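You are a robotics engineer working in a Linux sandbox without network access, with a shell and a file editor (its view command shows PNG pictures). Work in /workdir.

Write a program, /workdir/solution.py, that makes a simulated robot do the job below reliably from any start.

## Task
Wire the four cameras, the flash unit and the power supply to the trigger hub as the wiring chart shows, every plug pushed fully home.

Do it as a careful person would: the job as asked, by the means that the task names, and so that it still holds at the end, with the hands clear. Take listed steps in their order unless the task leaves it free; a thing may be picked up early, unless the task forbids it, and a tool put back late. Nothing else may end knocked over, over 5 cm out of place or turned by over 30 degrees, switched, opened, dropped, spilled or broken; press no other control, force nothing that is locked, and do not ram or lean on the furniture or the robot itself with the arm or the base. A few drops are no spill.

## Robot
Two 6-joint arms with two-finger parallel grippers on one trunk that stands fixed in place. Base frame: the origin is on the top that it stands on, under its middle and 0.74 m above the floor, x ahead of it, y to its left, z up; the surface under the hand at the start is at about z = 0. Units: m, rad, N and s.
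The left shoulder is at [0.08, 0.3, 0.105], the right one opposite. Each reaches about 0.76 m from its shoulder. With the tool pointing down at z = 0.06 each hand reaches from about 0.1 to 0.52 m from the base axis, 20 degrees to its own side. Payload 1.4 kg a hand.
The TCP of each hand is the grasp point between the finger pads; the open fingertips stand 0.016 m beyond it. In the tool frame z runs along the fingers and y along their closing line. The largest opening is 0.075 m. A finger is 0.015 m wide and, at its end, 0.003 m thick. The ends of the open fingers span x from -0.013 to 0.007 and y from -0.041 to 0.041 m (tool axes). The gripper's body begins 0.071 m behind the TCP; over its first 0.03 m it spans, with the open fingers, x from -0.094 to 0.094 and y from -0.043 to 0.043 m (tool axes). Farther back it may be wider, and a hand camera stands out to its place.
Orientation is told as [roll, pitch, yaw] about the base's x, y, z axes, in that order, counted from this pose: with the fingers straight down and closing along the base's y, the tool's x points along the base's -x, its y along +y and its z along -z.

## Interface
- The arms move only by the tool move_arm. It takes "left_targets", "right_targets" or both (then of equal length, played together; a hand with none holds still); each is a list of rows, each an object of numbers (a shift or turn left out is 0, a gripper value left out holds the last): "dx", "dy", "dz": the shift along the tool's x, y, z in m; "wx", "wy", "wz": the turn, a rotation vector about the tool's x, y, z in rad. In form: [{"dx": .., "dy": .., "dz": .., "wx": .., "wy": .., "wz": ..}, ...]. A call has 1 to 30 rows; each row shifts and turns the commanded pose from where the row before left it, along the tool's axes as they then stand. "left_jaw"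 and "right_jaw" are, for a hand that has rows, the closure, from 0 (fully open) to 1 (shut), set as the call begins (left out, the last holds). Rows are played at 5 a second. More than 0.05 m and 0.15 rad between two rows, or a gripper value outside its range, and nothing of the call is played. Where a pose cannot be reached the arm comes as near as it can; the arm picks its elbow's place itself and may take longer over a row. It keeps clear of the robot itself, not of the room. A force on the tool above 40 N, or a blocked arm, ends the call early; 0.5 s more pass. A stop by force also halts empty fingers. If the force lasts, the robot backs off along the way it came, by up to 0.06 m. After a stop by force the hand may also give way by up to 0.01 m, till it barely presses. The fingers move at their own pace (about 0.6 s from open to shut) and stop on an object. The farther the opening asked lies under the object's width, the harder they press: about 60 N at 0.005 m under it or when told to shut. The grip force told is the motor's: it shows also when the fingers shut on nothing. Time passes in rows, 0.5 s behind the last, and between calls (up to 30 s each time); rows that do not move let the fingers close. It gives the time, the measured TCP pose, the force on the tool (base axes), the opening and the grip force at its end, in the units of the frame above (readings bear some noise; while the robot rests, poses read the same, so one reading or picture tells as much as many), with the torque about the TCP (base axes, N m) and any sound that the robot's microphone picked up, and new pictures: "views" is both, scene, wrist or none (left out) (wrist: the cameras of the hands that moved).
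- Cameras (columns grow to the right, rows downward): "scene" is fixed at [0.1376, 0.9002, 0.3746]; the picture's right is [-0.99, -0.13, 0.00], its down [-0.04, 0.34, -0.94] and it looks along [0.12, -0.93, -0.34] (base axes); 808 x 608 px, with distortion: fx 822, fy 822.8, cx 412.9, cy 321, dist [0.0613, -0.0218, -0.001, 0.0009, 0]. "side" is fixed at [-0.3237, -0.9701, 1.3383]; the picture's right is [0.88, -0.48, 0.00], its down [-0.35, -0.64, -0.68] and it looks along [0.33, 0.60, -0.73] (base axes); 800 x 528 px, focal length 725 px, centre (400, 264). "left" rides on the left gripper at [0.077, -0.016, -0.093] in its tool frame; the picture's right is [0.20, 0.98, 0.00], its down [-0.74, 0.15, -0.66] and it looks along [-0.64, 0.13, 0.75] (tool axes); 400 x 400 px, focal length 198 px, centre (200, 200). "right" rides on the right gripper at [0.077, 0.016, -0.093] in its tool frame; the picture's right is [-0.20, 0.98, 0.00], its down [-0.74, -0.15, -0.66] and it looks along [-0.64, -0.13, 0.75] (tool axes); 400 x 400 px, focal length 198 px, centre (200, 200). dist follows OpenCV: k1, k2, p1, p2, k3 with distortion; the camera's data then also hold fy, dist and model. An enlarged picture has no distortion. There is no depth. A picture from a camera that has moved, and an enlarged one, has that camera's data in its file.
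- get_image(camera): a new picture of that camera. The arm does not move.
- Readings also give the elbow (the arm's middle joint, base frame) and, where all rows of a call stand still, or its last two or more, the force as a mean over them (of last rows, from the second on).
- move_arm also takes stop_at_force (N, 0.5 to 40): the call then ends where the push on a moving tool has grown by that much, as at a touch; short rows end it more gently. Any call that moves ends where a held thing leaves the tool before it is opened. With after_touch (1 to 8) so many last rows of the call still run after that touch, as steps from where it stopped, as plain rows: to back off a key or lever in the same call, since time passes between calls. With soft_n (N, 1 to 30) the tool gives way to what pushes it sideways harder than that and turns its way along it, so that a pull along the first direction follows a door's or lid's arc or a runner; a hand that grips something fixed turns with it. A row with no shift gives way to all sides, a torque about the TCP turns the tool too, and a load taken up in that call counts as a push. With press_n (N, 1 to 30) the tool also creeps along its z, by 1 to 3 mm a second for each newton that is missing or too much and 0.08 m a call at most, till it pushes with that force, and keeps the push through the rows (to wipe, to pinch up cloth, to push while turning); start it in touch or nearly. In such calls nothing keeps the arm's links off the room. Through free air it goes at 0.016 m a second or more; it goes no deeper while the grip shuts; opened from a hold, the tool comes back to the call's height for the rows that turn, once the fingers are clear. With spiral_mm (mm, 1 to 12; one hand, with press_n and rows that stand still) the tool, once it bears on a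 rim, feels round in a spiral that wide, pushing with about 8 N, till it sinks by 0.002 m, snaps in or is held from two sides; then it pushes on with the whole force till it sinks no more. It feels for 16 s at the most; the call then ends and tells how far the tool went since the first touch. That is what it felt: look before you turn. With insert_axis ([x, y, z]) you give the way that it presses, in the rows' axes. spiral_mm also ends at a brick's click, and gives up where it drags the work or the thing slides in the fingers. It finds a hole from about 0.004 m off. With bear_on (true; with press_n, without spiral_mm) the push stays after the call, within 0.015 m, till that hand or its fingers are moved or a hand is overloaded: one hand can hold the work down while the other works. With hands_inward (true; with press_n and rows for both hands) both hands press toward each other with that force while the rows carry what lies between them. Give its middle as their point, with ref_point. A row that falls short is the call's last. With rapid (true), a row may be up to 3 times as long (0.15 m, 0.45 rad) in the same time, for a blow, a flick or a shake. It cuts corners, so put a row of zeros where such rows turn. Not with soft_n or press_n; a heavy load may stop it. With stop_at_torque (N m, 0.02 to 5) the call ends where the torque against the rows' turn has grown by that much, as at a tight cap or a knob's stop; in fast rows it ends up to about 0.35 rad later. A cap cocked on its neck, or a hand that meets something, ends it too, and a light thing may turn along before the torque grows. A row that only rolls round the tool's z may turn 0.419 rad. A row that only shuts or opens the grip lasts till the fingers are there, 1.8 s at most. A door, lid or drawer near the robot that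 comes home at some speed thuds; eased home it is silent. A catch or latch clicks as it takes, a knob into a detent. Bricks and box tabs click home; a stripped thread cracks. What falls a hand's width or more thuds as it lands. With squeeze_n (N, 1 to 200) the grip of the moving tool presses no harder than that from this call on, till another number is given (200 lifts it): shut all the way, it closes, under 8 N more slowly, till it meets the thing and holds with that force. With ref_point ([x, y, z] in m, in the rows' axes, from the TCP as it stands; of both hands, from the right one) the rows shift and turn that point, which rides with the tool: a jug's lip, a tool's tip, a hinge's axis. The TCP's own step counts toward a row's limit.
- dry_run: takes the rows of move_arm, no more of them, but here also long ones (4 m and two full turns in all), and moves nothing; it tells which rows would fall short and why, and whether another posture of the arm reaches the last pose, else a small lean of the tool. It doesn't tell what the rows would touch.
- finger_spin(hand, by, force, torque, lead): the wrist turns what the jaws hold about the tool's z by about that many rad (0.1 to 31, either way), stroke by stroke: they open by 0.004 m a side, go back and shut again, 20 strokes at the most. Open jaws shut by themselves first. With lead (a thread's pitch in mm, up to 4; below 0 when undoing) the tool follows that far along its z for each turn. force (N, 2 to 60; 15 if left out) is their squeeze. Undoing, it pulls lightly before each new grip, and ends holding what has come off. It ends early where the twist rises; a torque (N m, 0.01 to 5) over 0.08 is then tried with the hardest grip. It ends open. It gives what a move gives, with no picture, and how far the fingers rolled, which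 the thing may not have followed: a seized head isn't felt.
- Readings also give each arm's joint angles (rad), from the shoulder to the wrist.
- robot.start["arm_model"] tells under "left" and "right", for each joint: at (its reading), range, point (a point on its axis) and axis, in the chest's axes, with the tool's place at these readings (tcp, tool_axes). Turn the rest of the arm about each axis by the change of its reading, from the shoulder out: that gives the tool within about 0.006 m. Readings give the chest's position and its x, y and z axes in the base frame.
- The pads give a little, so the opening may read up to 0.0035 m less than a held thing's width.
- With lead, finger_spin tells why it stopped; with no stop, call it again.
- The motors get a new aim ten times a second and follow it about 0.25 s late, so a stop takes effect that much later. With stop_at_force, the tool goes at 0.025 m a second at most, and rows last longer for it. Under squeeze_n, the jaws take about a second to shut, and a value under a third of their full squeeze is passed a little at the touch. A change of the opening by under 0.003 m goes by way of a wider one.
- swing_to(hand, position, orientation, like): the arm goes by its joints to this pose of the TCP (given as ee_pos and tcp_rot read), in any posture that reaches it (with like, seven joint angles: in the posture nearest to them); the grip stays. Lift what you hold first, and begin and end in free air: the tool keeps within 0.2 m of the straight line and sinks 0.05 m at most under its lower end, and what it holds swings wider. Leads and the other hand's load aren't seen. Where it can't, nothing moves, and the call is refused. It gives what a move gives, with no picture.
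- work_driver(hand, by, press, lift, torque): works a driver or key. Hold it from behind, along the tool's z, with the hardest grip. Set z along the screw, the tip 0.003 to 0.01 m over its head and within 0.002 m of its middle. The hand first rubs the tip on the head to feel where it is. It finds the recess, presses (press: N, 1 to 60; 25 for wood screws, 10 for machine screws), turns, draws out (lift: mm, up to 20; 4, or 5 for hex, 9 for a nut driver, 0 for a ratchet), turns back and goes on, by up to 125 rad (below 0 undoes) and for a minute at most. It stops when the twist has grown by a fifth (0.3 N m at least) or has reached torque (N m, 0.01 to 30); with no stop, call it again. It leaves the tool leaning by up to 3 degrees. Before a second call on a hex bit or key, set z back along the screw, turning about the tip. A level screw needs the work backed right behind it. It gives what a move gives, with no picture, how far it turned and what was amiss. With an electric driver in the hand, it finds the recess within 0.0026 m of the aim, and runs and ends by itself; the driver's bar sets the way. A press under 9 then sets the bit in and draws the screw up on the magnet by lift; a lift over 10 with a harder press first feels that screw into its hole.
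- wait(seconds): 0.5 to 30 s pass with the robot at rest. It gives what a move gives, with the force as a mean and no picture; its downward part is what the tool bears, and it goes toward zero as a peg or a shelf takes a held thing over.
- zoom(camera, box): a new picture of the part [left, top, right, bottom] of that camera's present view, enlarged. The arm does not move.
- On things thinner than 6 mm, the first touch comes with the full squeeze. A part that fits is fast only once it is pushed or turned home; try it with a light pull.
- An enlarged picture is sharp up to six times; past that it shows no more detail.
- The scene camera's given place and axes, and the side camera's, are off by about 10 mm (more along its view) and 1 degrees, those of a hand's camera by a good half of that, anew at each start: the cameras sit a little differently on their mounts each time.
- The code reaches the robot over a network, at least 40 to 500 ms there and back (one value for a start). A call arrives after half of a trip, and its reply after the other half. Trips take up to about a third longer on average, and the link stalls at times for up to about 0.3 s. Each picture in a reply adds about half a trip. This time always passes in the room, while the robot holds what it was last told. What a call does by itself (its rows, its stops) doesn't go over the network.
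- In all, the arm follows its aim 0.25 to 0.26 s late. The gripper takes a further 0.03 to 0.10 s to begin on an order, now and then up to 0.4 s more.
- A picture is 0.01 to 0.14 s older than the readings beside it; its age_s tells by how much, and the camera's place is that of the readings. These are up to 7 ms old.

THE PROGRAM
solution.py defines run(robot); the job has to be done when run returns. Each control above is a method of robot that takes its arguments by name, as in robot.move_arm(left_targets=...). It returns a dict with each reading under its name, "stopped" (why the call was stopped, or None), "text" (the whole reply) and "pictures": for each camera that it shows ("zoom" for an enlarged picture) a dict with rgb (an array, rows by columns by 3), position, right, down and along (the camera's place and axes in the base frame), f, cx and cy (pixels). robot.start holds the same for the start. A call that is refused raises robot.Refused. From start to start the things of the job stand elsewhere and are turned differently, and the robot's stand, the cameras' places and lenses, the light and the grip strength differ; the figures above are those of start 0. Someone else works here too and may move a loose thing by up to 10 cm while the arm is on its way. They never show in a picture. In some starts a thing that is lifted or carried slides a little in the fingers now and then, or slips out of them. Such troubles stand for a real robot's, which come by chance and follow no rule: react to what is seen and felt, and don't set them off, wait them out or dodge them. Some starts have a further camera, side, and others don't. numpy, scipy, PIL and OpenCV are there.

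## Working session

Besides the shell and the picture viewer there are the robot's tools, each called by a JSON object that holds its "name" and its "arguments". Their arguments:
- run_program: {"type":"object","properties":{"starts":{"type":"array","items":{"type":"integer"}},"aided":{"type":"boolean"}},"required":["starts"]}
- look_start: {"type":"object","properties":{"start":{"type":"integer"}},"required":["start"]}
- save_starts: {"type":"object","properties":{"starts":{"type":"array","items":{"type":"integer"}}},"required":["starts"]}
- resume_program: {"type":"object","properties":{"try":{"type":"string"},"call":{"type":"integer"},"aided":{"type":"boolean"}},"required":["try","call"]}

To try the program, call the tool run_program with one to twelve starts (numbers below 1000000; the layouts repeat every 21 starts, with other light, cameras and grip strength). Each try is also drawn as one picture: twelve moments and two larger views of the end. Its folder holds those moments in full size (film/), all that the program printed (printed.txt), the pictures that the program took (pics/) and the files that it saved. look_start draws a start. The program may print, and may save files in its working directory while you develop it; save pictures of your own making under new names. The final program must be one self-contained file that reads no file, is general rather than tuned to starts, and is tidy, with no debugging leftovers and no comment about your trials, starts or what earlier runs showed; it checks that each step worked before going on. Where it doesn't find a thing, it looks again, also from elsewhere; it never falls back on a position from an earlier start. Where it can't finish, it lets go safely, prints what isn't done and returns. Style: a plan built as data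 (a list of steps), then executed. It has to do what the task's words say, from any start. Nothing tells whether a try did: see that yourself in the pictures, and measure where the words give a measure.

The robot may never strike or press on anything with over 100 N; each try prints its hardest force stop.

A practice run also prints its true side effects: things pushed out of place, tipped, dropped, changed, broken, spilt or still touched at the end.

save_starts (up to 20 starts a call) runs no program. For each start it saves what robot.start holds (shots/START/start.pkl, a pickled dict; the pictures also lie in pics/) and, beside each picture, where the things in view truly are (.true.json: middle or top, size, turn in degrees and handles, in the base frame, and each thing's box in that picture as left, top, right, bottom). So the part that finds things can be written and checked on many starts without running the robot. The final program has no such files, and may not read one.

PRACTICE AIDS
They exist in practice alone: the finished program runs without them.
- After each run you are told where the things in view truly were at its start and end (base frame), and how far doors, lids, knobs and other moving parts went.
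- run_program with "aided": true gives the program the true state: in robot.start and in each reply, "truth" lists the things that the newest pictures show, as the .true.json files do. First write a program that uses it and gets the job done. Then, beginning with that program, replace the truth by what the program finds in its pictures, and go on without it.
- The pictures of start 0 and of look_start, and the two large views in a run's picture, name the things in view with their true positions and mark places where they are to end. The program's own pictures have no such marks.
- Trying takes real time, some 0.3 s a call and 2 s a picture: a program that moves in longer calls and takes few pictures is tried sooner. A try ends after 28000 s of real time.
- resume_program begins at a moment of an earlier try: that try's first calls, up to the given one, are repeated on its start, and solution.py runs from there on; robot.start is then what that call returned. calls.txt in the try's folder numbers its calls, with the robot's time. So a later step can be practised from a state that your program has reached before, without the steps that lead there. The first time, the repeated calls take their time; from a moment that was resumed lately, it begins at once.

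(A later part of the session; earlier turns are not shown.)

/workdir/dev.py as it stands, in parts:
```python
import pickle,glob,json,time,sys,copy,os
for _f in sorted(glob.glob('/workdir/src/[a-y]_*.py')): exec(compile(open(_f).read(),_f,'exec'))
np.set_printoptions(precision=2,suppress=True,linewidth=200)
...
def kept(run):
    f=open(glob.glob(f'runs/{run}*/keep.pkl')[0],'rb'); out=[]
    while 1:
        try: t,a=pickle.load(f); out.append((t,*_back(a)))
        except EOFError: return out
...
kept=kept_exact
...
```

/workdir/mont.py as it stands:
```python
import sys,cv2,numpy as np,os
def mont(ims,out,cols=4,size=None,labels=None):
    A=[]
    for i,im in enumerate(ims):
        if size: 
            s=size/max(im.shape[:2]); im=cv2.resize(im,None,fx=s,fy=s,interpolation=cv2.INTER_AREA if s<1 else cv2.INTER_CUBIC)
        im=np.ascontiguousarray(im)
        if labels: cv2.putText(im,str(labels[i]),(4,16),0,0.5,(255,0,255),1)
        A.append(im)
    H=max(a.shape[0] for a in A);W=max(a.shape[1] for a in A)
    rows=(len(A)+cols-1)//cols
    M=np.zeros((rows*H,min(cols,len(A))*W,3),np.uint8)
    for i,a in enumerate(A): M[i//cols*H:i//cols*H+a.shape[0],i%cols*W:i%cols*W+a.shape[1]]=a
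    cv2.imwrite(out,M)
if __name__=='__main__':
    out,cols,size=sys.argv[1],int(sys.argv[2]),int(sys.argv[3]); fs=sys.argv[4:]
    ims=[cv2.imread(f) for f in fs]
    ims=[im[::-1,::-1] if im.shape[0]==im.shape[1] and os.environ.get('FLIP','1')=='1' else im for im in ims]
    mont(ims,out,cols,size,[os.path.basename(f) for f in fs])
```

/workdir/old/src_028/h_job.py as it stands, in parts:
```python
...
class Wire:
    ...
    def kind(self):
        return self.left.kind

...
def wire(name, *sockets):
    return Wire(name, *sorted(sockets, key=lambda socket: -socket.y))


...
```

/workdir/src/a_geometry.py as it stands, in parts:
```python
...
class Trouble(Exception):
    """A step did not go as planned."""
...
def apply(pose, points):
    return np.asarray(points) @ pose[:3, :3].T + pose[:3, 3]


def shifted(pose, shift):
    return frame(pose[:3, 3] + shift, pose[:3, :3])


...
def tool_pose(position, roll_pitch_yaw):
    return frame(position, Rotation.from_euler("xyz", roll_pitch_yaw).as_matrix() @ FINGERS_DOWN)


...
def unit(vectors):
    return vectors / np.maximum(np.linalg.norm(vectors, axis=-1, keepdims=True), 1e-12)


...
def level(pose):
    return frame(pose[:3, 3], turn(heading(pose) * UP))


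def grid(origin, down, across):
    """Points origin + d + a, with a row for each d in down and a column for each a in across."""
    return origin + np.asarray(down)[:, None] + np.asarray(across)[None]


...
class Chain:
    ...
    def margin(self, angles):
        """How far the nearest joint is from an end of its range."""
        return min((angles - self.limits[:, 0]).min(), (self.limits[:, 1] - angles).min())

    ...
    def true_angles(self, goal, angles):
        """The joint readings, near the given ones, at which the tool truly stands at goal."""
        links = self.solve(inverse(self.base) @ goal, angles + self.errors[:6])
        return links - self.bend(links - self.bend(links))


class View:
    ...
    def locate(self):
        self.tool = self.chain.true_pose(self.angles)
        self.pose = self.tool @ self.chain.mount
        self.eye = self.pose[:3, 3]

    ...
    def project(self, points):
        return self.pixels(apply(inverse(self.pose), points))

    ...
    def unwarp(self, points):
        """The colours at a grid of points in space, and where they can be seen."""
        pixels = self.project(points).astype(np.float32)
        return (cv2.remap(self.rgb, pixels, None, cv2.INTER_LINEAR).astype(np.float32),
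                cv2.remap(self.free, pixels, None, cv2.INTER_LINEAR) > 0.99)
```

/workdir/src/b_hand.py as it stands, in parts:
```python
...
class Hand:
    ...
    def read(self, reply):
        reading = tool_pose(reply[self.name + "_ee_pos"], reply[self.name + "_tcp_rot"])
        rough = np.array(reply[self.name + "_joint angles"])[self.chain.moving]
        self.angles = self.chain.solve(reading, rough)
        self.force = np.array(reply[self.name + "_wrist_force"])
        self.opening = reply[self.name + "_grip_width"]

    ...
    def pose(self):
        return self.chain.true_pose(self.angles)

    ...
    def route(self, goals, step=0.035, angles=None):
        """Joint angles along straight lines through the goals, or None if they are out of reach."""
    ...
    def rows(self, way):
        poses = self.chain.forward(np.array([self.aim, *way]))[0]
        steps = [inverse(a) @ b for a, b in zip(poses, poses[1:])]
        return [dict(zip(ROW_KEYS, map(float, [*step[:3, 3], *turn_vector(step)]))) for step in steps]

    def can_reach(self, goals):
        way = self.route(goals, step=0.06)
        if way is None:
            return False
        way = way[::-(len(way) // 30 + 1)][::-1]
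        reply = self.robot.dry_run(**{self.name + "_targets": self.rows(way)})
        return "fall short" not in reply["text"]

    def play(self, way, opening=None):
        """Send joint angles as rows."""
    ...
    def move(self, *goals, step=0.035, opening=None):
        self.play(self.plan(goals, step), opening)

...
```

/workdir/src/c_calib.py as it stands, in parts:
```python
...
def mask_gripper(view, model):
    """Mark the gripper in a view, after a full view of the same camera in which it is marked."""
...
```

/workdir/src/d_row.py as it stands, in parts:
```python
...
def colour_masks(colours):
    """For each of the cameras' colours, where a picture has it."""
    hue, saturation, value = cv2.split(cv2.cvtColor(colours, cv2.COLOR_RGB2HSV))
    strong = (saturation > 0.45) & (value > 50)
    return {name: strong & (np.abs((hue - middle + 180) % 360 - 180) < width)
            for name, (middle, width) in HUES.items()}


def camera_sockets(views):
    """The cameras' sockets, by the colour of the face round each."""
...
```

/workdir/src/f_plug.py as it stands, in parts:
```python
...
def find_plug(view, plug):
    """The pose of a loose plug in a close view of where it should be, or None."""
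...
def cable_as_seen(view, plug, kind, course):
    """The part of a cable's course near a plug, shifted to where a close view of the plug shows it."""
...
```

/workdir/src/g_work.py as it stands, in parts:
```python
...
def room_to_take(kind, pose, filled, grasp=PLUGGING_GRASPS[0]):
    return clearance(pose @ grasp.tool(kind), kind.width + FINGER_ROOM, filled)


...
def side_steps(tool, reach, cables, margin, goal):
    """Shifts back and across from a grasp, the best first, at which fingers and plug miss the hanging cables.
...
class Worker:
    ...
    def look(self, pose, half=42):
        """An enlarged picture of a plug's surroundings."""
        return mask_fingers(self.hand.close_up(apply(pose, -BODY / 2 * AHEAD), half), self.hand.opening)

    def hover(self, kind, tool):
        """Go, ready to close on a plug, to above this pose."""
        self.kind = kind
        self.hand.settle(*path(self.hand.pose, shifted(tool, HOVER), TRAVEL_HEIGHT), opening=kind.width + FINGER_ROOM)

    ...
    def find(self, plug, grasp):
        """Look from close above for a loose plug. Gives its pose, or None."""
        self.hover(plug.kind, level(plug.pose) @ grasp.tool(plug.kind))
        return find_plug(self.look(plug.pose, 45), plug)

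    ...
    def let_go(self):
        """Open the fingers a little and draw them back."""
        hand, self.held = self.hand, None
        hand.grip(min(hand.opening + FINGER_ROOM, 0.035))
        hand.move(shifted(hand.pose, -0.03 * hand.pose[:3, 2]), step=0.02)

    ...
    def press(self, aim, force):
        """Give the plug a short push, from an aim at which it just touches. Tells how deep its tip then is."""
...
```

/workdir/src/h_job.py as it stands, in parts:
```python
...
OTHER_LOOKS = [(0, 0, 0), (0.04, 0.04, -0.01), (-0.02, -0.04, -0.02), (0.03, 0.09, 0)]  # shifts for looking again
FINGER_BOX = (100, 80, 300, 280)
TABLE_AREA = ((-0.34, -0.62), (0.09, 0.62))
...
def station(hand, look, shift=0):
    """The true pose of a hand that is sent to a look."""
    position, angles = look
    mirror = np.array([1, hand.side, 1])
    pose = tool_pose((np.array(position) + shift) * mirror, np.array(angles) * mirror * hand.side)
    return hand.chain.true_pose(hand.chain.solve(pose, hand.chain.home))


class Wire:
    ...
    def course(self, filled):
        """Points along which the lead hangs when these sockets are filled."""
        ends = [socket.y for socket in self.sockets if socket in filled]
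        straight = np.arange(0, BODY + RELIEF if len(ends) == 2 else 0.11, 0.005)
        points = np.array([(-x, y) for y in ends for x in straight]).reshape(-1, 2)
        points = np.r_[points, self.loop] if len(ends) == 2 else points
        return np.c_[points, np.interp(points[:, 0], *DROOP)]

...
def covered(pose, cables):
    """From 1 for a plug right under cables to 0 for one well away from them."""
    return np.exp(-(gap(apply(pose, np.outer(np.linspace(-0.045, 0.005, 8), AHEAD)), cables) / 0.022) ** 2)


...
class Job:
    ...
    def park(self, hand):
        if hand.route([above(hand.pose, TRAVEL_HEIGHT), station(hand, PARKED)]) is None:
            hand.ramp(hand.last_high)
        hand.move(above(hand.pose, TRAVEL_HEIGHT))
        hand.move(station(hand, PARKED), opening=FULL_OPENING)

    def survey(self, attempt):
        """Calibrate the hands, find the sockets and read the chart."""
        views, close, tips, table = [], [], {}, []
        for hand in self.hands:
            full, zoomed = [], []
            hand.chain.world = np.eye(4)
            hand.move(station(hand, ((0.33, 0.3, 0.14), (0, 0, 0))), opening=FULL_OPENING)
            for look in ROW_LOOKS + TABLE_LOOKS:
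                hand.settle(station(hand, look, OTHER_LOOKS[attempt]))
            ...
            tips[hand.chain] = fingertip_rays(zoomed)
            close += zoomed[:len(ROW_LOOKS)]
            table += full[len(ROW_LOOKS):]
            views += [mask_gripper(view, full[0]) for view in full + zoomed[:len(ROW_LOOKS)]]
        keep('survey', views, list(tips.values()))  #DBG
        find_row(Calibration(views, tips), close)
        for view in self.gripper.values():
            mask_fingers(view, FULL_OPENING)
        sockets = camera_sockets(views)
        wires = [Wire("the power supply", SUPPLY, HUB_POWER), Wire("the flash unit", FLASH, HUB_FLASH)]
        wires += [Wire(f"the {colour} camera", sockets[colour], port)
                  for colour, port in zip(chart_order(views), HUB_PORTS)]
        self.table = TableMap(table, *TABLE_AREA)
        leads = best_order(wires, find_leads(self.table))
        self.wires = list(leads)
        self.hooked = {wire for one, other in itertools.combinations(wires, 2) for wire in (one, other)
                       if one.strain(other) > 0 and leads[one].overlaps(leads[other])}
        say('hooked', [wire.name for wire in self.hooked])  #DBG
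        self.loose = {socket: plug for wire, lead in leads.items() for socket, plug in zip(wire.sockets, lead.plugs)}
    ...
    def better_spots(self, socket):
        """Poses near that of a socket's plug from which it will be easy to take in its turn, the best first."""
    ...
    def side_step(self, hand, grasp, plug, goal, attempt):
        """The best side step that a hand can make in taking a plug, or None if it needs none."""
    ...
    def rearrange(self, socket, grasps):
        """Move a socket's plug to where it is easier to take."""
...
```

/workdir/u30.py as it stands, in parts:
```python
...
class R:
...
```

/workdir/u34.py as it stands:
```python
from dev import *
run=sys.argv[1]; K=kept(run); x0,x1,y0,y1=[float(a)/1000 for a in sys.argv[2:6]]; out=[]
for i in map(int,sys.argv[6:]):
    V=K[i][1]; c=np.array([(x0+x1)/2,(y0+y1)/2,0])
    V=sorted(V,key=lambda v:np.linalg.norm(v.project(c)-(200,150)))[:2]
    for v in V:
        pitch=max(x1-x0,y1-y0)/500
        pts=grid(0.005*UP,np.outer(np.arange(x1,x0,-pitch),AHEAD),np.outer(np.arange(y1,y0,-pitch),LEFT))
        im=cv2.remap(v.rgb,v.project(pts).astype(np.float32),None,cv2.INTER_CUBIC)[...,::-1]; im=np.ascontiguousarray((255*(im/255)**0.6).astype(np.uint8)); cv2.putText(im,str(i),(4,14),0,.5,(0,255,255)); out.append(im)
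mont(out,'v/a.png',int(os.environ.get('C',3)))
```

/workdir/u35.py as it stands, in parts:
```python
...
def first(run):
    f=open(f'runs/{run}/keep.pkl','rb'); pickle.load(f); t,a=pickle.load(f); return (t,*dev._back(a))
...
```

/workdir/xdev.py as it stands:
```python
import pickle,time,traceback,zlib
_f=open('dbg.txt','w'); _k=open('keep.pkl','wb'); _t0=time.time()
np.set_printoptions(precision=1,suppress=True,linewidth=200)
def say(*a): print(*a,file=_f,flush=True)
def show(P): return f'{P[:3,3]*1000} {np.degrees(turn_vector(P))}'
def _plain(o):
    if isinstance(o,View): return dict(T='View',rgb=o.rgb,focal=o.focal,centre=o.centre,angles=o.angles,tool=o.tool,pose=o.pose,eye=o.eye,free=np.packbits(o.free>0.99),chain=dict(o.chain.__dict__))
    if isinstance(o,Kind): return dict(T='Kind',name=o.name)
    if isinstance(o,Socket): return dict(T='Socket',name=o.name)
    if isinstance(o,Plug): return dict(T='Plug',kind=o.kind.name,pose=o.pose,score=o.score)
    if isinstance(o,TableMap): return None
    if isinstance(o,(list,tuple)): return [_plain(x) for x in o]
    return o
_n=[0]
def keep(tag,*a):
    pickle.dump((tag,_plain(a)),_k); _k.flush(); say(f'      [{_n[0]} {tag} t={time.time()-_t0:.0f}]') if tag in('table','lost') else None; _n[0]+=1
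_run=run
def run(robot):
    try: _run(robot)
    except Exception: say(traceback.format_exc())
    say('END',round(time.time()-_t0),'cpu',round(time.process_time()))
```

View /workdir/v/a.png

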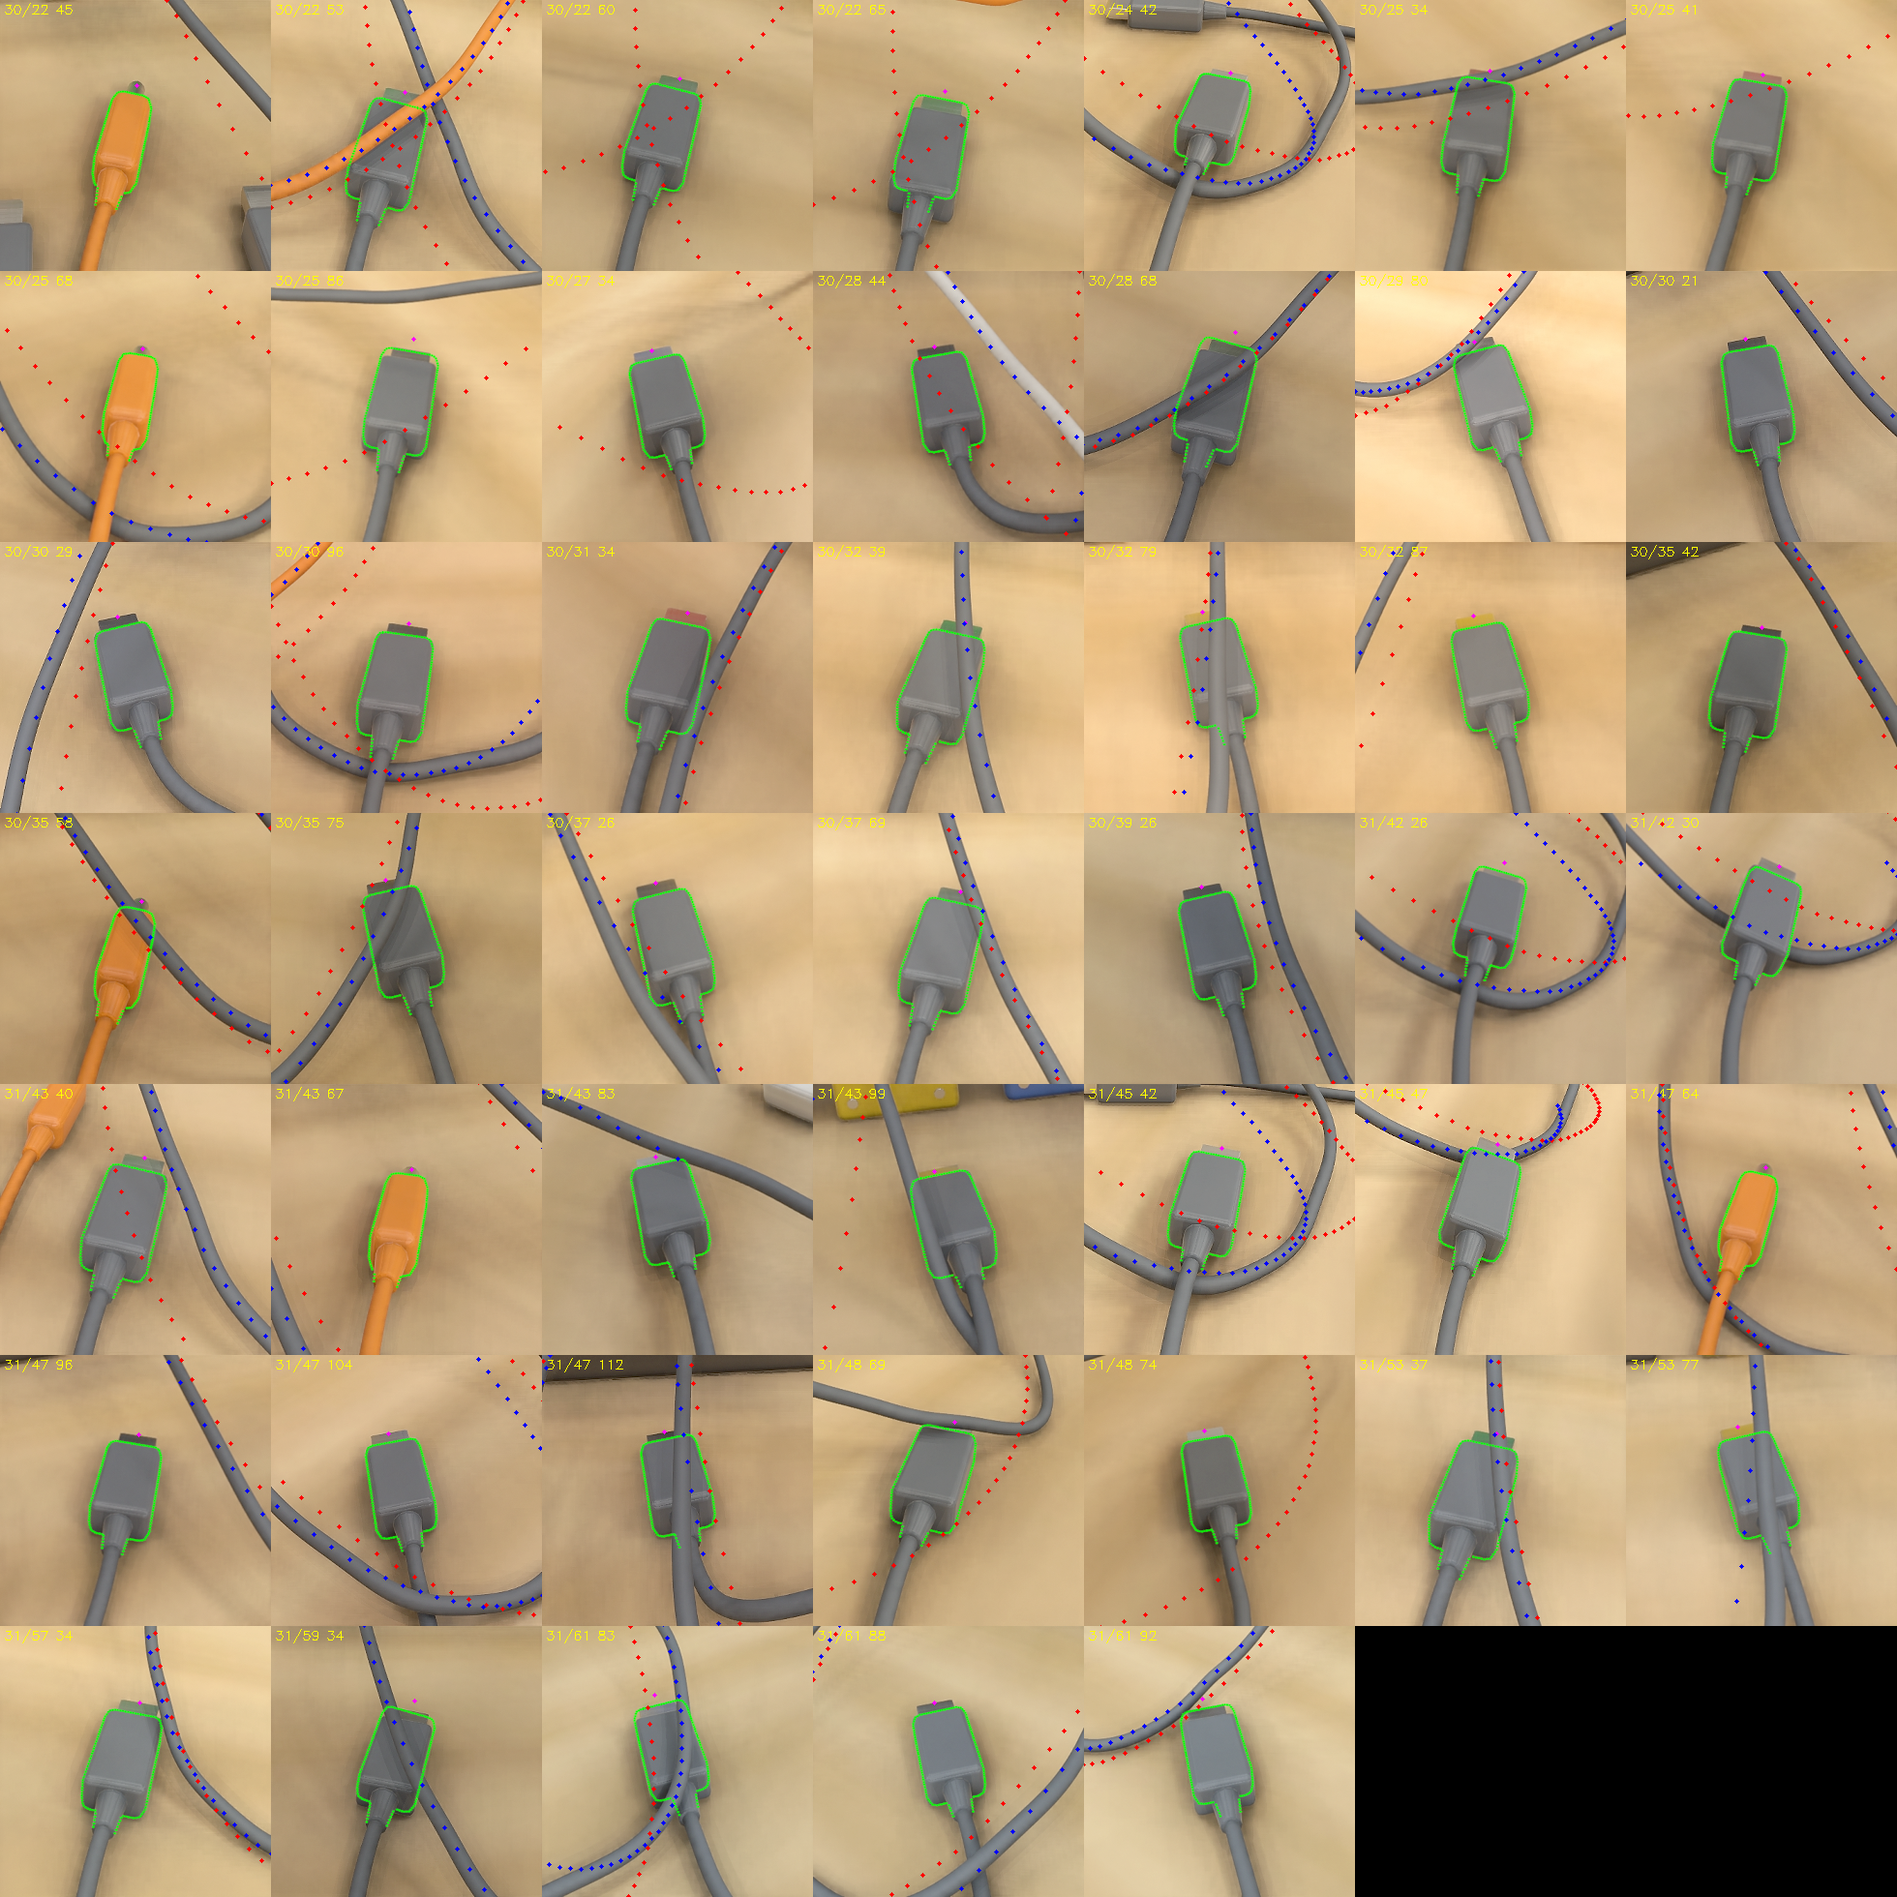

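```bash
cd /workdir && cat > ed.py <<'EOF'
def sub(fn,a,b,c=1):
    fn='/workdir/src/'+fn+'.py' if '.' not in fn else fn
    s=open(fn).read(); assert s.count(a)>=1,(fn,a); assert c!=1 or s.count(a)==1,('many',fn,a); open(fn,'w').write(s.replace(a,b))
EOF
python - <<'EOF'
from ed import sub
sub('g_work','''    ahead = np.cross(tool[:3, 1], UP)
    spine = apply(tool, FINGERTIP) + np.outer(np.linspace(-0.01, reach, 12), ahead)
    if gap(spine, cables) > margin + 0.012:
        return []
    onward = unit(goal[:3, 3] - tool[:3, 3])
''','''    ahead, corner = np.cross(tool[:3, 1], UP), apply(tool, FINGERTIP)
    spine = corner + np.outer(np.linspace(0, reach, 12), ahead)
    if gap(spine, cables) > margin + 0.012:
        return []
    # Fingers that slide in from behind would shove a cable that crosses there against the plug.
    crossed_behind = gap(corner - np.outer(np.linspace(0.008, 0.035, 10), ahead), cables) < 0.004
    onward = unit(goal[:3, 3] - tool[:3, 3])
''')
sub('g_work','''np.outer(np.arange(0, 0.09, 0.005), -ahead),''','''np.outer([0] if crossed_behind else np.arange(0, 0.065, 0.005), -ahead),''')
sub('g_work','''        over = shifted(tool, back + (top''','''        back = unit(back) * max(np.linalg.norm(back) - 0.02, 0)  # the fingers are shorter than a plug
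        over = shifted(tool, back + (top''')
sub('g_work','''        """Look from close above for a loose plug. Gives its pose, or None."""
        self.hover(plug.kind, level(plug.pose) @ grasp.tool(plug.kind))
        return find_plug(self.look(plug.pose, 45), plug)
''','''        """Look from close above for a loose plug. Gives its pose, or None, and the view."""
        self.hover(plug.kind, level(plug.pose) @ grasp.tool(plug.kind))
        view = self.look(plug.pose, 45)
        return find_plug(view, plug), view
''')
# pressing
sub('g_work','''LIGHT_PUSH, LONG_PUSH = 4, 26  # N; a harder push than the second must be brief, or the arm counts as blocked''','''LIGHT_PUSH = 4  # N''')
sub('g_work','''        rise = fall = np.linspace(LIGHT_PUSH, force, int((force - LIGHT_PUSH) / 3) + 2)
        if force > LONG_PUSH:
            rise, fall = np.linspace(LIGHT_PUSH, force, 6), np.linspace(LIGHT_PUSH, force, 5)
        self.hand.play([aim + push * newton for push in (*rise, *fall[::-1])])
''','''        rise = np.linspace(LIGHT_PUSH, force, int((force - LIGHT_PUSH) / 3) + 2)
        self.hand.play([aim + push * newton for push in (*rise, *rise[::-1])])
''')
sub('g_work','''            for force in (18, 22, 26, 30, 34):
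                if not hand.snapped:
                    self.press(way[-1], force)
        if hand.snapped and self.kind is SYNC:  #DBG
            for force in (30, 34): self.press(way[-1], force)  #DBG
''','''            with contextlib.suppress(Trouble):  # a hard push may be ended as a blocked arm
                for force in (18, 22, 26, 28, 30):
                    if not hand.snapped:
                        self.press(way[-1], force)
''')
sub('a_geometry','import itertools\n','import contextlib\nimport itertools\n')
sub('h_job','''    def side_step(self, hand, grasp, plug, goal, attempt):
        """The best side step that a hand can make in taking a plug, or None if it needs none."""
        tool = level(plug.pose) @ grasp.tool(plug.kind)
        reach = grasp.back + plug.kind.tip if goal[2, 3] > 0.035 else 0.02
        for back, across in side_steps(tool, reach, self.cables(self.filled), 0.018 + 0.005 * (attempt % 4), goal):
''','''    def side_step(self, hand, grasp, plug, goal, view, attempt):
        """The best side step that a hand can make in taking a plug, or None if it needs none."""
        tool = level(plug.pose) @ grasp.tool(plug.kind)
        reach = grasp.back + plug.kind.tip if goal[2, 3] > 0.035 else 0.02
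        cables = np.concatenate([cable_as_seen(view, plug, wire.kind, wire.course(self.filled)) for wire in self.wires])
        for back, across in side_steps(tool, reach, cables, 0.016 + 0.004 * (attempt % 4), goal):
''')
sub('h_job','''        pose = worker.find(plug, grasp)
''','''        pose, view = worker.find(plug, grasp)
''')
sub('h_job','self.side_step(worker.hand, grasp, plug, goal, attempt)','self.side_step(worker.hand, grasp, plug, goal, view, attempt)')
# first end must not cover its partner
sub('h_job','''                       + 0.5 * (room_to_take(partner.kind, partner.pose, [socket]) < 0.004))''','''                       + 0.5 * (room_to_take(partner.kind, partner.pose, [socket]) < 0.004)
                       + 0.6 * covered(partner.pose, wire.course([socket])))''')
# make_room
sub('h_job','''    def better_spots(self, socket):
        """Poses near that of a socket's plug from which it will be easy to take in its turn, the best first."""
        plug, spots = self.loose[socket], []
        earlier = itertools.takewhile(lambda wire: socket not in wire.sockets, self.wires)
        filled_then = {*self.filled, *(other for wire in earlier for other in wire.sockets)}
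''','''    def better_spots(self, socket, coming):
        """Poses near that of a socket's plug from which it will be easy to take in its turn, the best first.

        coming are further sockets that will be filled before it.
        """
        plug, spots = self.loose[socket], []
        earlier = itertools.takewhile(lambda wire: socket not in wire.sockets, self.wires)
        filled_then = {*self.filled, *coming, *(other for wire in earlier for other in wire.sockets)}
''')
sub('h_job','def rearrange(self, socket, grasps):','def rearrange(self, socket, grasps, coming=()):')
sub('h_job','self.better_spots(socket), 0','self.better_spots(socket, coming), 0')
sub('h_job','BODY_GRASPS + CABLE_GRASPS)\n        return not blocked','BODY_GRASPS + CABLE_GRASPS, wire.sockets)\n        return not blocked')
EOF
python - <<'EOF'
import pickle
st=pickle.load(open('/workdir/shots/0/start.pkl','rb')); print(st['arm_model']['left']['range'])
EOF
cat u30.py
```

```text
[[-2.58309, 3.01942], [-1.53589, 2.05949], [0.0, 0.0], [0.03491, 3.05433], [-1.53589, 1.53589], [0.03491, 3.10669], [-2.05949, 2.05949]]
from dev import *
import io,contextlib
class R:
    def dry_run(s,**k): return dict(text='')
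def job_of(run,s,idx=1):
    r=R(); r.start=pickle.load(open(f'shots/{s%21}/start.pkl','rb')); J=Job(r); K=kept(run); V=K[idx][1]
    for h,v in zip(J.hands,(V[0],V[-1])):
        h.chain=v.chain; h.angles=h.aim=h.chain.true_angles(station(h,PARKED),h.chain.home)
    wires=[Wire('the power',SUPPLY,HUB_POWER),Wire('the flash',FLASH,HUB_FLASH)]+[Wire('the '+n,CAMERAS[c],HUB_PORTS[p]) for n,c,p in(('red',0,0),('green',1,1),('blue',3,2),('yellow',2,3))]
    J.table=TableMap(V,*TABLE_AREA); L=best_order(wires,find_leads(J.table)); J.wires=list(L)
    J.loose={so:p for w,l in L.items() for so,p in zip(w.sockets,l.plugs)}
    J.hooked={wire for pair in itertools.combinations(L, 2) for wire in pair if pair[0].strain(pair[1])>0 and L[pair[0]].overlaps(L[pair[1]])}; print('hooked',[(w.name,J.begins_at_hub(w)) for w in J.hooked], [st.text.split()[2][0]+':'+st.text.split()[-1] for st in wiring_plan(J) if st.text[0]=='p'])
    return J,K
P=lambda pose:f'{(apply(pose,-BODY/2*AHEAD)*1000).round()[:2]} {round(np.degrees(heading(pose)))}'
if __name__=='__main__':
  for run in sys.argv[1:]:
    s=int(run.split('start')[1]); print('==',run); t=time.time(); J,K=job_of(run,s)
    for w in J.wires:
        for so,p in J.loose.items():
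            if so not in w.sockets and w.blocks(p):
                t=time.time(); g=next(J.better_spots(so),None); part=next(J.loose[o] for x in J.wires if so in x.sockets for o in x.sockets if o is not so)
                print('   ',w.name,'blocks',so.name,P(p.pose),'->',g is not None and P(g),'partner',P(part.pose),round(time.time()-t,1))
                if g is not None: p.pose=g
        for k in(0,1):
            so=J.next_sockets(w)[0]; p=J.loose[so]; way=J.way(p,frame(so.place),PLUGGING_GRASPS)
            if way is None: print('      ',w.name,k,P(p.pose),'NOWAY')
            J.filled[so]=1; del J.loose[so]
```

```bash
cd /workdir && python - <<'EOF'
from ed import sub
sub('b_hand','''        way = way[::-(len(way) // 30 + 1)][::-1]
''','''        way = np.array(way[::-(len(way) // 30 + 1)][::-1]) + FOLDED
''')
sub('b_hand','''    def can_reach(self, goals):
''','''    def can_reach(self, goals):
        """Whether the hand can go through the goals with a little room left to the robot's body."""
''')
sub('b_hand','''SNAG =''','''FOLDED = np.array([0, 0, 0.025, 0, 0, 0])  # brings the hand nearer to its shoulder
SNAG =''')
sub('b_hand','''            reply = self.robot.move_arm(**{self.name + "_targets": self.rows(part)}, **options)
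''','''            try:
                reply = self.robot.move_arm(**{self.name + "_targets": self.rows(part)}, **options)
            except self.robot.Refused as refusal:
                raise Trouble(f"the {self.name} arm refused a move: {refusal}") from refusal
''')
sub('h_job','''        """Let go of what is held and take both hands out of the way."""
        for worker in self.workers:
            hand = worker.hand
            for _ in range(3):
                try:
                    if worker.held is not None:
                        worker.let_go()
''','''        """Let go of what is held and take both hands out of the way, if need be by way of the open table."""
        for worker in self.workers:
            hand = worker.hand
            for attempt in range(5):
                try:
                    if worker.held is not None:
                        worker.let_go()
                    if attempt:
                        hand.move(shifted(hand.pose, (np.clip(-0.1 - hand.pose[0, 3], -0.03, 0.03), 0, 0.005)))
''')
EOF
cat u43.py u41.py
```

```text
from u41 import *
import dev
from multiprocessing import Pool
T=tables()
def ev(r):
    M=TableMap(T[r][0],*TABLE_AREA); o=r
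    for k,n in zip(KINDS,(8,2,2)):
        F=M.plugs(k,0.1); o+=f' | {F[n-1].score:.2f} {F[n].score:.2f}'
    run=r[:11] if r[:11][-1]!='_' else r[:10]
    f=open(f'runs/{run}/keep.pkl','rb')
    for _ in range(int(r[-1])+1 if r.count('_')==2 else 1): t,a=pickle.load(f)
    views,_=dev._back(a); n=len(views)//2
    for k,c in((0,0),(1,4)):
        tv=T[r][0][c]
    ch=pickle.load(f) if r.count('_')==1 else None
    if ch is None: return o
    tv=dev._back(ch[1])[0]
    for k in(0,1):
        for v in views[k*n:(k+1)*n]: v.chain=tv[4*k].chain; v.locate()
    zs, ys = np.arange(0.09, 0.34, 0.002), np.arange(-0.25, 0.25, 0.002)
    points = grid(CHART_DEPTH * AHEAD, np.outer(zs, UP), np.outer(ys, LEFT)); above = dict.fromkeys(itertools.permutations(HUES, 2), 0); H={}
    for view in views:
        if view.eye[2] < 0.1: continue
        colours, seen = view.unwarp(points)
        heights = {name: np.median(np.nonzero(mask & seen)[0]) for name, mask in colour_masks(colours).items() if np.sum(mask & seen) > 50}
        for upper, lower in itertools.permutations(heights, 2): above[upper, lower] += np.sign(heights[upper] - heights[lower])
    order=['red','green','blue','yellow']
    return o+' chart '+str([int(above[p]) for p in zip(order,order[1:])])
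with Pool(2) as p: print('\n'.join(p.map(ev,list(T))))
from dev import *
def tables():
    out={}
    for r,(V,P) in pickle.load(open('v/tables.pkl','rb')).items():
        vs=[]
        for d in V: v=View.__new__(View); v.__dict__.update(d); vs.append(v)
        out[r]=(vs,[Plug(next(k for k in KINDS if k.name==n),p) for n,p in P])
    return out
if __name__=='__main__':
    out=[]
    for r,(V,P) in tables().items():
        M=TableMap(V,*TABLE_AREA); F=M.plugs(POWER,0.2); sc=[round(p.score,2) for p in F[:3]]
        if sc[1]>0.8: continue
        for p in [p for p in P if p.kind is POWER]:
            pts=apply(p.pose,grid(0.003*UP,np.outer(np.arange(0.02,-0.06,-0.0005),AHEAD),np.outer(np.arange(0.02,-0.02,-0.0005),LEFT)))
            v=min([v for v in V if v.unwarp(pts)[1][50:90].mean()>0.9] or V,key=lambda v:np.linalg.norm(v.eye-p.middle)); c,_=v.unwarp(pts)
            print(r,sc,'plug',np.median(c[50:90,34:46].reshape(-1,3),0),'wood',np.median(np.r_[c[:,:12],c[:,-12:]].reshape(-1,3),0))
            im=np.ascontiguousarray(cv2.resize(c[...,::-1].astype(np.uint8),None,fx=1.5,fy=1.5)); cv2.putText(im,r[9:],(2,12),0,.4,(0,0,0)); out.append(im)
    mont(out,'v/a.png',14)
```

```bash
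cd /workdir && tail -5 runs/031_start45/dbg.txt | cut -c1-200; grep -rn "robot.Refused" --include=*.py . | grep -v "^./runs\|^./old\|^./src" | head -3; sed -i 's/{F\[n-1\].score:.2f} {F\[n\].score:.2f}/{[round(p.score,2) for p in F[n-1:n+1]]}/' u43.py; timeout 560 python u43.py 2>&1 | tail -45
```

```text
Refused: row 8 steps farther than a row can; nothing moved

END 1127 cpu 70
029_start0 | [0.89, 0.4] | [0.99, 0.41] | [0.77, 0.27] chart [4, 10, 8]
029_start1 | [0.7, 0.57] | [0.99, 0.46] | [0.96, 0.25] chart [12, 14, 16]
029_start11 | [0.86, 0.44] | [0.99, 0.33] | [0.81, 0.29] chart [2, 7, 9]
029_start12 | [0.73, 0.49] | [0.99, 0.37] | [0.74] chart [3, 5, 9]
029_start13 | [0.87, 0.25] | [0.95, 0.48] | [0.9, 0.12] chart [8, 9, 11]
029_start16 | [0.9, 0.25] | [0.99, 0.43] | [0.92, 0.26] chart [7, 9, 11]
029_start18 | [0.73, 0.45] | [1.0, 0.36] | [0.95, 0.23] chart [5, 9, 9]
029_start2 | [0.74, 0.34] | [1.0, 0.38] | [0.96, 0.3] chart [10, 13, 16]
029_start3 | [0.89, 0.51] | [0.99, 0.39] | [0.9, 0.23] chart [6, 9, 12]
029_start5 | [0.62, 0.36] | [0.97, 0.41] | [0.87] chart [5, 9, 10]
029_start7 | [0.75, 0.53] | [0.99, 0.35] | [0.81] chart [6, 10, 11]
029_start9 | [0.82, 0.34] | [0.99, 0.34] | [0.94, 0.37] chart [10, 9, 11]
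030_start22 | [0.72, 0.51] | [1.0, 0.43] | [0.88, 0.21] chart [11, 16, 15]
030_start24 | [0.82, 0.42] | [0.98, 0.44] | [0.84] chart [7, 10, 14]
030_start25 | [0.71, 0.33] | [0.99, 0.42] | [0.76] chart [1, 5, 7]
030_start27 | [0.84, 0.32] | [0.98, 0.34] | [0.88, 0.33] chart [4, 9, 10]
030_start28 | [0.81, 0.56] | [0.99, 0.4] | [0.97, 0.32] chart [8, 9, 10]
030_start29 | [0.82, 0.31] | [0.99, 0.44] | [0.88, 0.11] chart [3, 9, 10]
030_start30 | [0.83, 0.31] | [0.99, 0.34] | [0.9, 0.34] chart [14, 14, 12]
030_start31 | [0.87, 0.46] | [0.98, 0.35] | [0.95] chart [10, 11, 15]
030_start32 | [0.85, 0.4] | [0.99, 0.35] | [0.79] chart [3, 7, 8]
030_start35 | [0.86, 0.43] | [0.98, 0.36] | [0.74] chart [8, 9, 9]
030_start37 | [0.91, 0.23] | [0.99, 0.39] | [0.92, 0.28] chart [7, 9, 9]
030_start39 | [0.88, 0.53] | [1.0, 0.35] | [0.96, 0.39] chart [7, 9, 10]
031_start42 | [0.89, 0.47] | [0.99, 0.41] | [0.83, 0.34] chart [6, 7, 8]
031_start43 | [0.74, 0.53] | [1.0, 0.47] | [0.95, 0.3] chart [10, 12, 16]
031_start45 | [0.87, 0.51] | [0.98, 0.37] | [0.79, 0.25] chart [7, 10, 11]
031_start46_0 | [0.77, 0.29] | [0.81, 0.36] | [0.9, 0.12]
031_start46_1 | [0.82, 0.39] | [0.99, 0.33] | [0.96, 0.43]
031_start46_2 | [0.87, 0.29] | [0.92, 0.37] | [0.76, 0.28]
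031_start47 | [0.52, 0.37] | [0.99, 0.41] | [0.93] chart [9, 8, 11]
031_start48 | [0.75, 0.38] | [0.98, 0.38] | [0.91, 0.32] chart [4, 9, 10]
031_start49 | [0.77, 0.54] | [0.99, 0.36] | [0.82, 0.31] chart [8, 8, 12]
031_start53 | [0.86, 0.47] | [0.99, 0.32] | [0.86, 0.36] chart [4, 6, 9]
031_start57 | [0.83, 0.41] | [0.98, 0.41] | [0.97, 0.27] chart [8, 12, 11]
031_start59 | [0.83, 0.5] | [1.0, 0.37] | [0.8, 0.44] chart [6, 10, 11]
031_start61 | [0.93, 0.42] | [1.0, 0.38] | [0.99, 0.37] chart [9, 10, 10]
031_start62 | [0.76, 0.34] | [0.98, 0.41] | [0.98, 0.31] chart [6, 10, 10]
```

```bash
cd /workdir && cat > u48.py <<'EOF'
from dev import *
out=[]
for run in ('030_start25','029_start1','030_start30'):
    K=kept(run); views=K[0][1]; n=len(views)//2; tv=K[1][1]
    for k in(0,1):
        for v in views[k*n:(k+1)*n]: v.chain=tv[4*k].chain; v.locate()
    zs, ys = np.arange(0.40, 0.05, -0.002), np.arange(0.3, -0.3, -0.002)
    points = grid(CHART_DEPTH * AHEAD, np.outer(zs, UP), np.outer(ys, LEFT))
    S=[]
    for v in views:
        if v.eye[2]<0.1: continue
        c,seen=v.unwarp(points); m=colour_masks(c); S.append((sum((x&seen).sum()>50 for x in m.values()),(m['red']&seen).sum(),c,seen,v))
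    for cnt,r,c,seen,v in sorted(S,key=lambda s:(-s[0],-s[1]))[:4]:
        im=np.ascontiguousarray((c*(0.5+0.5*seen[...,None]))[...,::-1].astype(np.uint8)); im=cv2.resize(im,None,fx=1.4,fy=1.4); cv2.putText(im,f'{run} {(v.eye*1000).round()}',(4,14),0,.45,(0,255,255)); out.append(im)
mont(out,'v/a.png',4)
EOF
rm -f v/a.png; python u48.py
```

```text
(no output)
```

View /workdir/v/a.png

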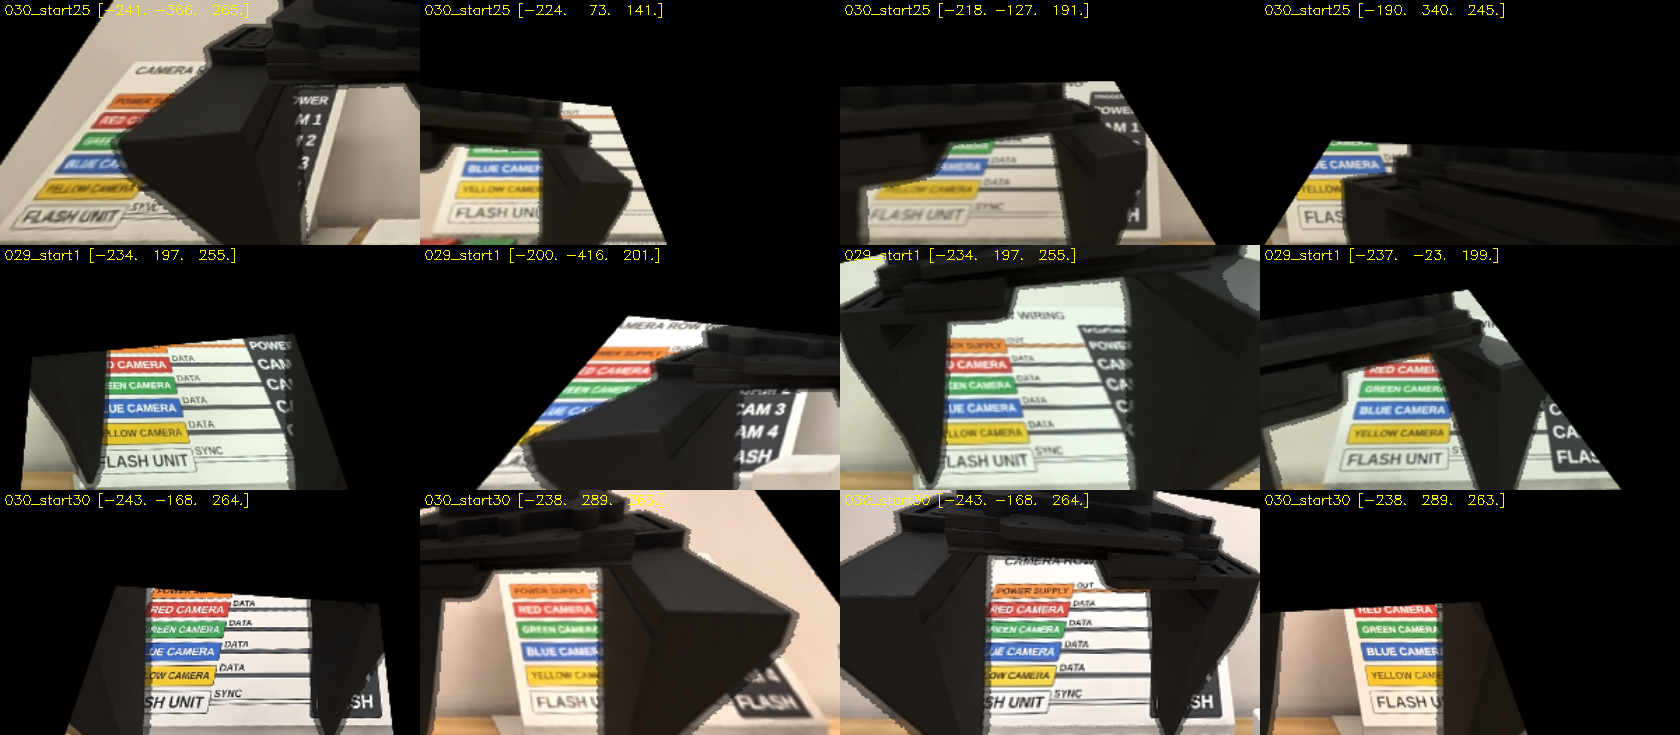

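```bash
cd /workdir && python - <<'EOF'
from ed import sub
sub('h_job','''        sockets = camera_sockets(views)
''','''        sockets = camera_sockets(views)
        views += self.look_at_chart(self.hands[0])
''')
sub('h_job','''    def survey(self, attempt):''','''    def look_at_chart(self, hand):
        """Views that have the chart's labels between the open fingers."""
        views = []
        for goal in CHART_LOOKS:
            if hand.can_reach([goal]):
                hand.move(goal)
                views.append(mask_gripper(hand.view(), self.gripper[hand]))
        keep('chart', views)  #DBG
        self.park(hand)
        return views

    def survey(self, attempt):''')
sub('h_job','''FINGER_BOX =''','''CHART_LOOKS = [tool_pose((-0.11, y, 0.23), (0, -0.7, 0)) for y in (0.14, 0.07)]  # in the row's frame
FINGER_BOX =''')
sub('xdev.py',"_run=run\ndef run(robot):\n","_run=run\ndef run(robot):\n    say('Refused' , hasattr(robot,'Refused'))\n")
EOF
cat > u49.py <<'EOF'
from u30 import *
for run in ('030_start25','029_start1','030_start30','030_start28','031_start62'):
    s=int(run.split('start')[1]); r=R(); r.start=pickle.load(open(f'shots/{s%21}/start.pkl','rb')); J=Job(r); V=kept(run)[1][1]; h=J.hands[0]; h.chain=V[0].chain; h.angles=h.aim=h.chain.true_angles(station(h,PARKED),h.chain.home)
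    w=h.route(CHART_LOOKS); print(run,None if w is None else (w[-1],h.chain.margin(w[-1])))
    v=V[0]; v.angles=w[-1]; v.locate(); px=v.project(np.array([(0.13,y,z) for y in(0.03,0.1,0.17) for z in(0.12,0.19,0.26)])).astype(int); print(v.free[px[:,1],px[:,0]],px.T)
EOF
python u49.py
```

```text
030_start25 (array([ 0.46, -0.4 ,  1.83,  1.  ,  1.85,  0.3 ]), np.float64(0.540469241246599))
[1. 1. 1. 1. 1. 1. 1. 1. 1.] [[165 159 153 202 197 192 237 233 229]
 [160 196 235 166 202 240 172 207 245]]
029_start1 (array([ 0.73, -0.06,  1.57,  1.15,  2.01,  0.6 ]), np.float64(0.3869108964468191))
[1. 1. 1. 1. 1. 1. 1. 1. 1.] [[161 154 147 198 193 187 234 230 226]
 [154 191 231 161 197 236 167 203 241]]
030_start30 (array([0.98, 0.2 , 1.26, 1.23, 2.13, 0.83]), np.float64(0.30369663642994604))
[1. 1. 1. 1. 1. 1. 1. 1. 1.] [[165 159 153 202 197 192 237 233 229]
 [154 190 229 161 196 234 167 202 239]]
030_start28 (array([0.99, 0.2 , 1.24, 1.24, 2.12, 0.87]), np.float64(0.30057662154528586))
[1. 1. 1. 1. 1. 1. 1. 1. 1.] [[164 158 152 201 196 191 237 233 229]
 [151 188 227 157 194 232 164 199 237]]Traceback (most recent call last):
  File "/workdir/u49.py", line 3, in <module>
    s=int(run.split('start')[1]); r=R(); r.start=pickle.load(open(f'shots/{s%21}/start.pkl','rb')); J=Job(r); V=kept(run)[1][1]; h=J.hands[0]; h.chain=V[0].chain; h.angles=h.aim=h.chain.true_angles(station(h,PARKED),h.chain.home)
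                                                             ~~~~^^^^^^^^^^^^^^^^^^^^^^^^^^^^^^^^
FileNotFoundError: [Errno 2] No such file or directory: 'shots/20/start.pkl'
```

```bash
cd /workdir && grep -n "table t=\|^PLACE\|^RELAY\|TROUBLE" runs/031_start47/dbg.txt | cut -c1-110 | sed -n 1,26p; rm -f v/a.png; sed -i 's/\[:2\]$/[:int(os.environ.get("N",2))]/' u34.py; N=1 C=4 python u34.py 031_start47 -300 20 -120 220 1 17 21 29 35 41 44 47
```

```text
6:      [1 table t=164]
8:PLACE data [-43.8 130.    5.5] -15 -> CAM 1 left -0.5 1000
26:      [10 table t=244]
28:PLACE data [-27.5 196.2   5.5] -5 -> camera 1 from the left left -0.5 136
45:      [18 table t=324]
47:PLACE data [-80.  101.2   5.5] -5 -> camera 2 from the left left -0.5 35
51:TROUBLE laid flat
52:      [21 table t=382]
54:PLACE data [-82.5 112.5   5.5] 5 -> camera 2 from the left left -0.5 45
71:      [29 table t=458]
73:PLACE data [-135.     3.7    5.5] 125 -> CAM 2 right -0.5 75
85:TROUBLE the lead is caught
86:      [36 table t=553]
88:PLACE data [-70.  -10.    5.5] 65 -> CAM 2 right -0.5 72
102:TROUBLE the lead is caught
103:      [45 table t=631]
105:RELAY data [-65.   -2.5   5.5] -135 -> [-82.5  22.5   5.5] -40 left 0 0.05 0 CAM 2
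112:      [50 table t=704]
114:RELAY data [-80.   -1.3   5.5] -120 -> [-95.   23.7   5.5] -46 left 0 0.05 0 CAM 2
121:      [55 table t=770]
123:PLACE data [-75.   -1.3   5.5] -105 -> CAM 2 left -0.5 64
139:      [63 table t=845]
141:PLACE power [-118.8  180.     6. ] 0 -> POWER left -0.5 24
158:      [71 table t=924]
160:PLACE power [-118.8  270.     6. ] 55 -> the supply's OUT left -0.5 56
176:      [79 table t=994]Traceback (most recent call last):
  File "/workdir/u34.py", line 5, in <module>
    V=sorted(V,key=lambda v:np.linalg.norm(v.project(c)-(200,150)))[:int(os.environ.get("N",2))]
      ~~~~~~^^^^^^^^^^^^^^^^^^^^^^^^^^^^^^^^^^^^^^^^^^^^^^^^^^^^^^^
TypeError: 'View' object is not iterable
```

View /workdir/v/a.png

```text
The path /workdir/v/a.png does not exist. Please provide a valid path.
```

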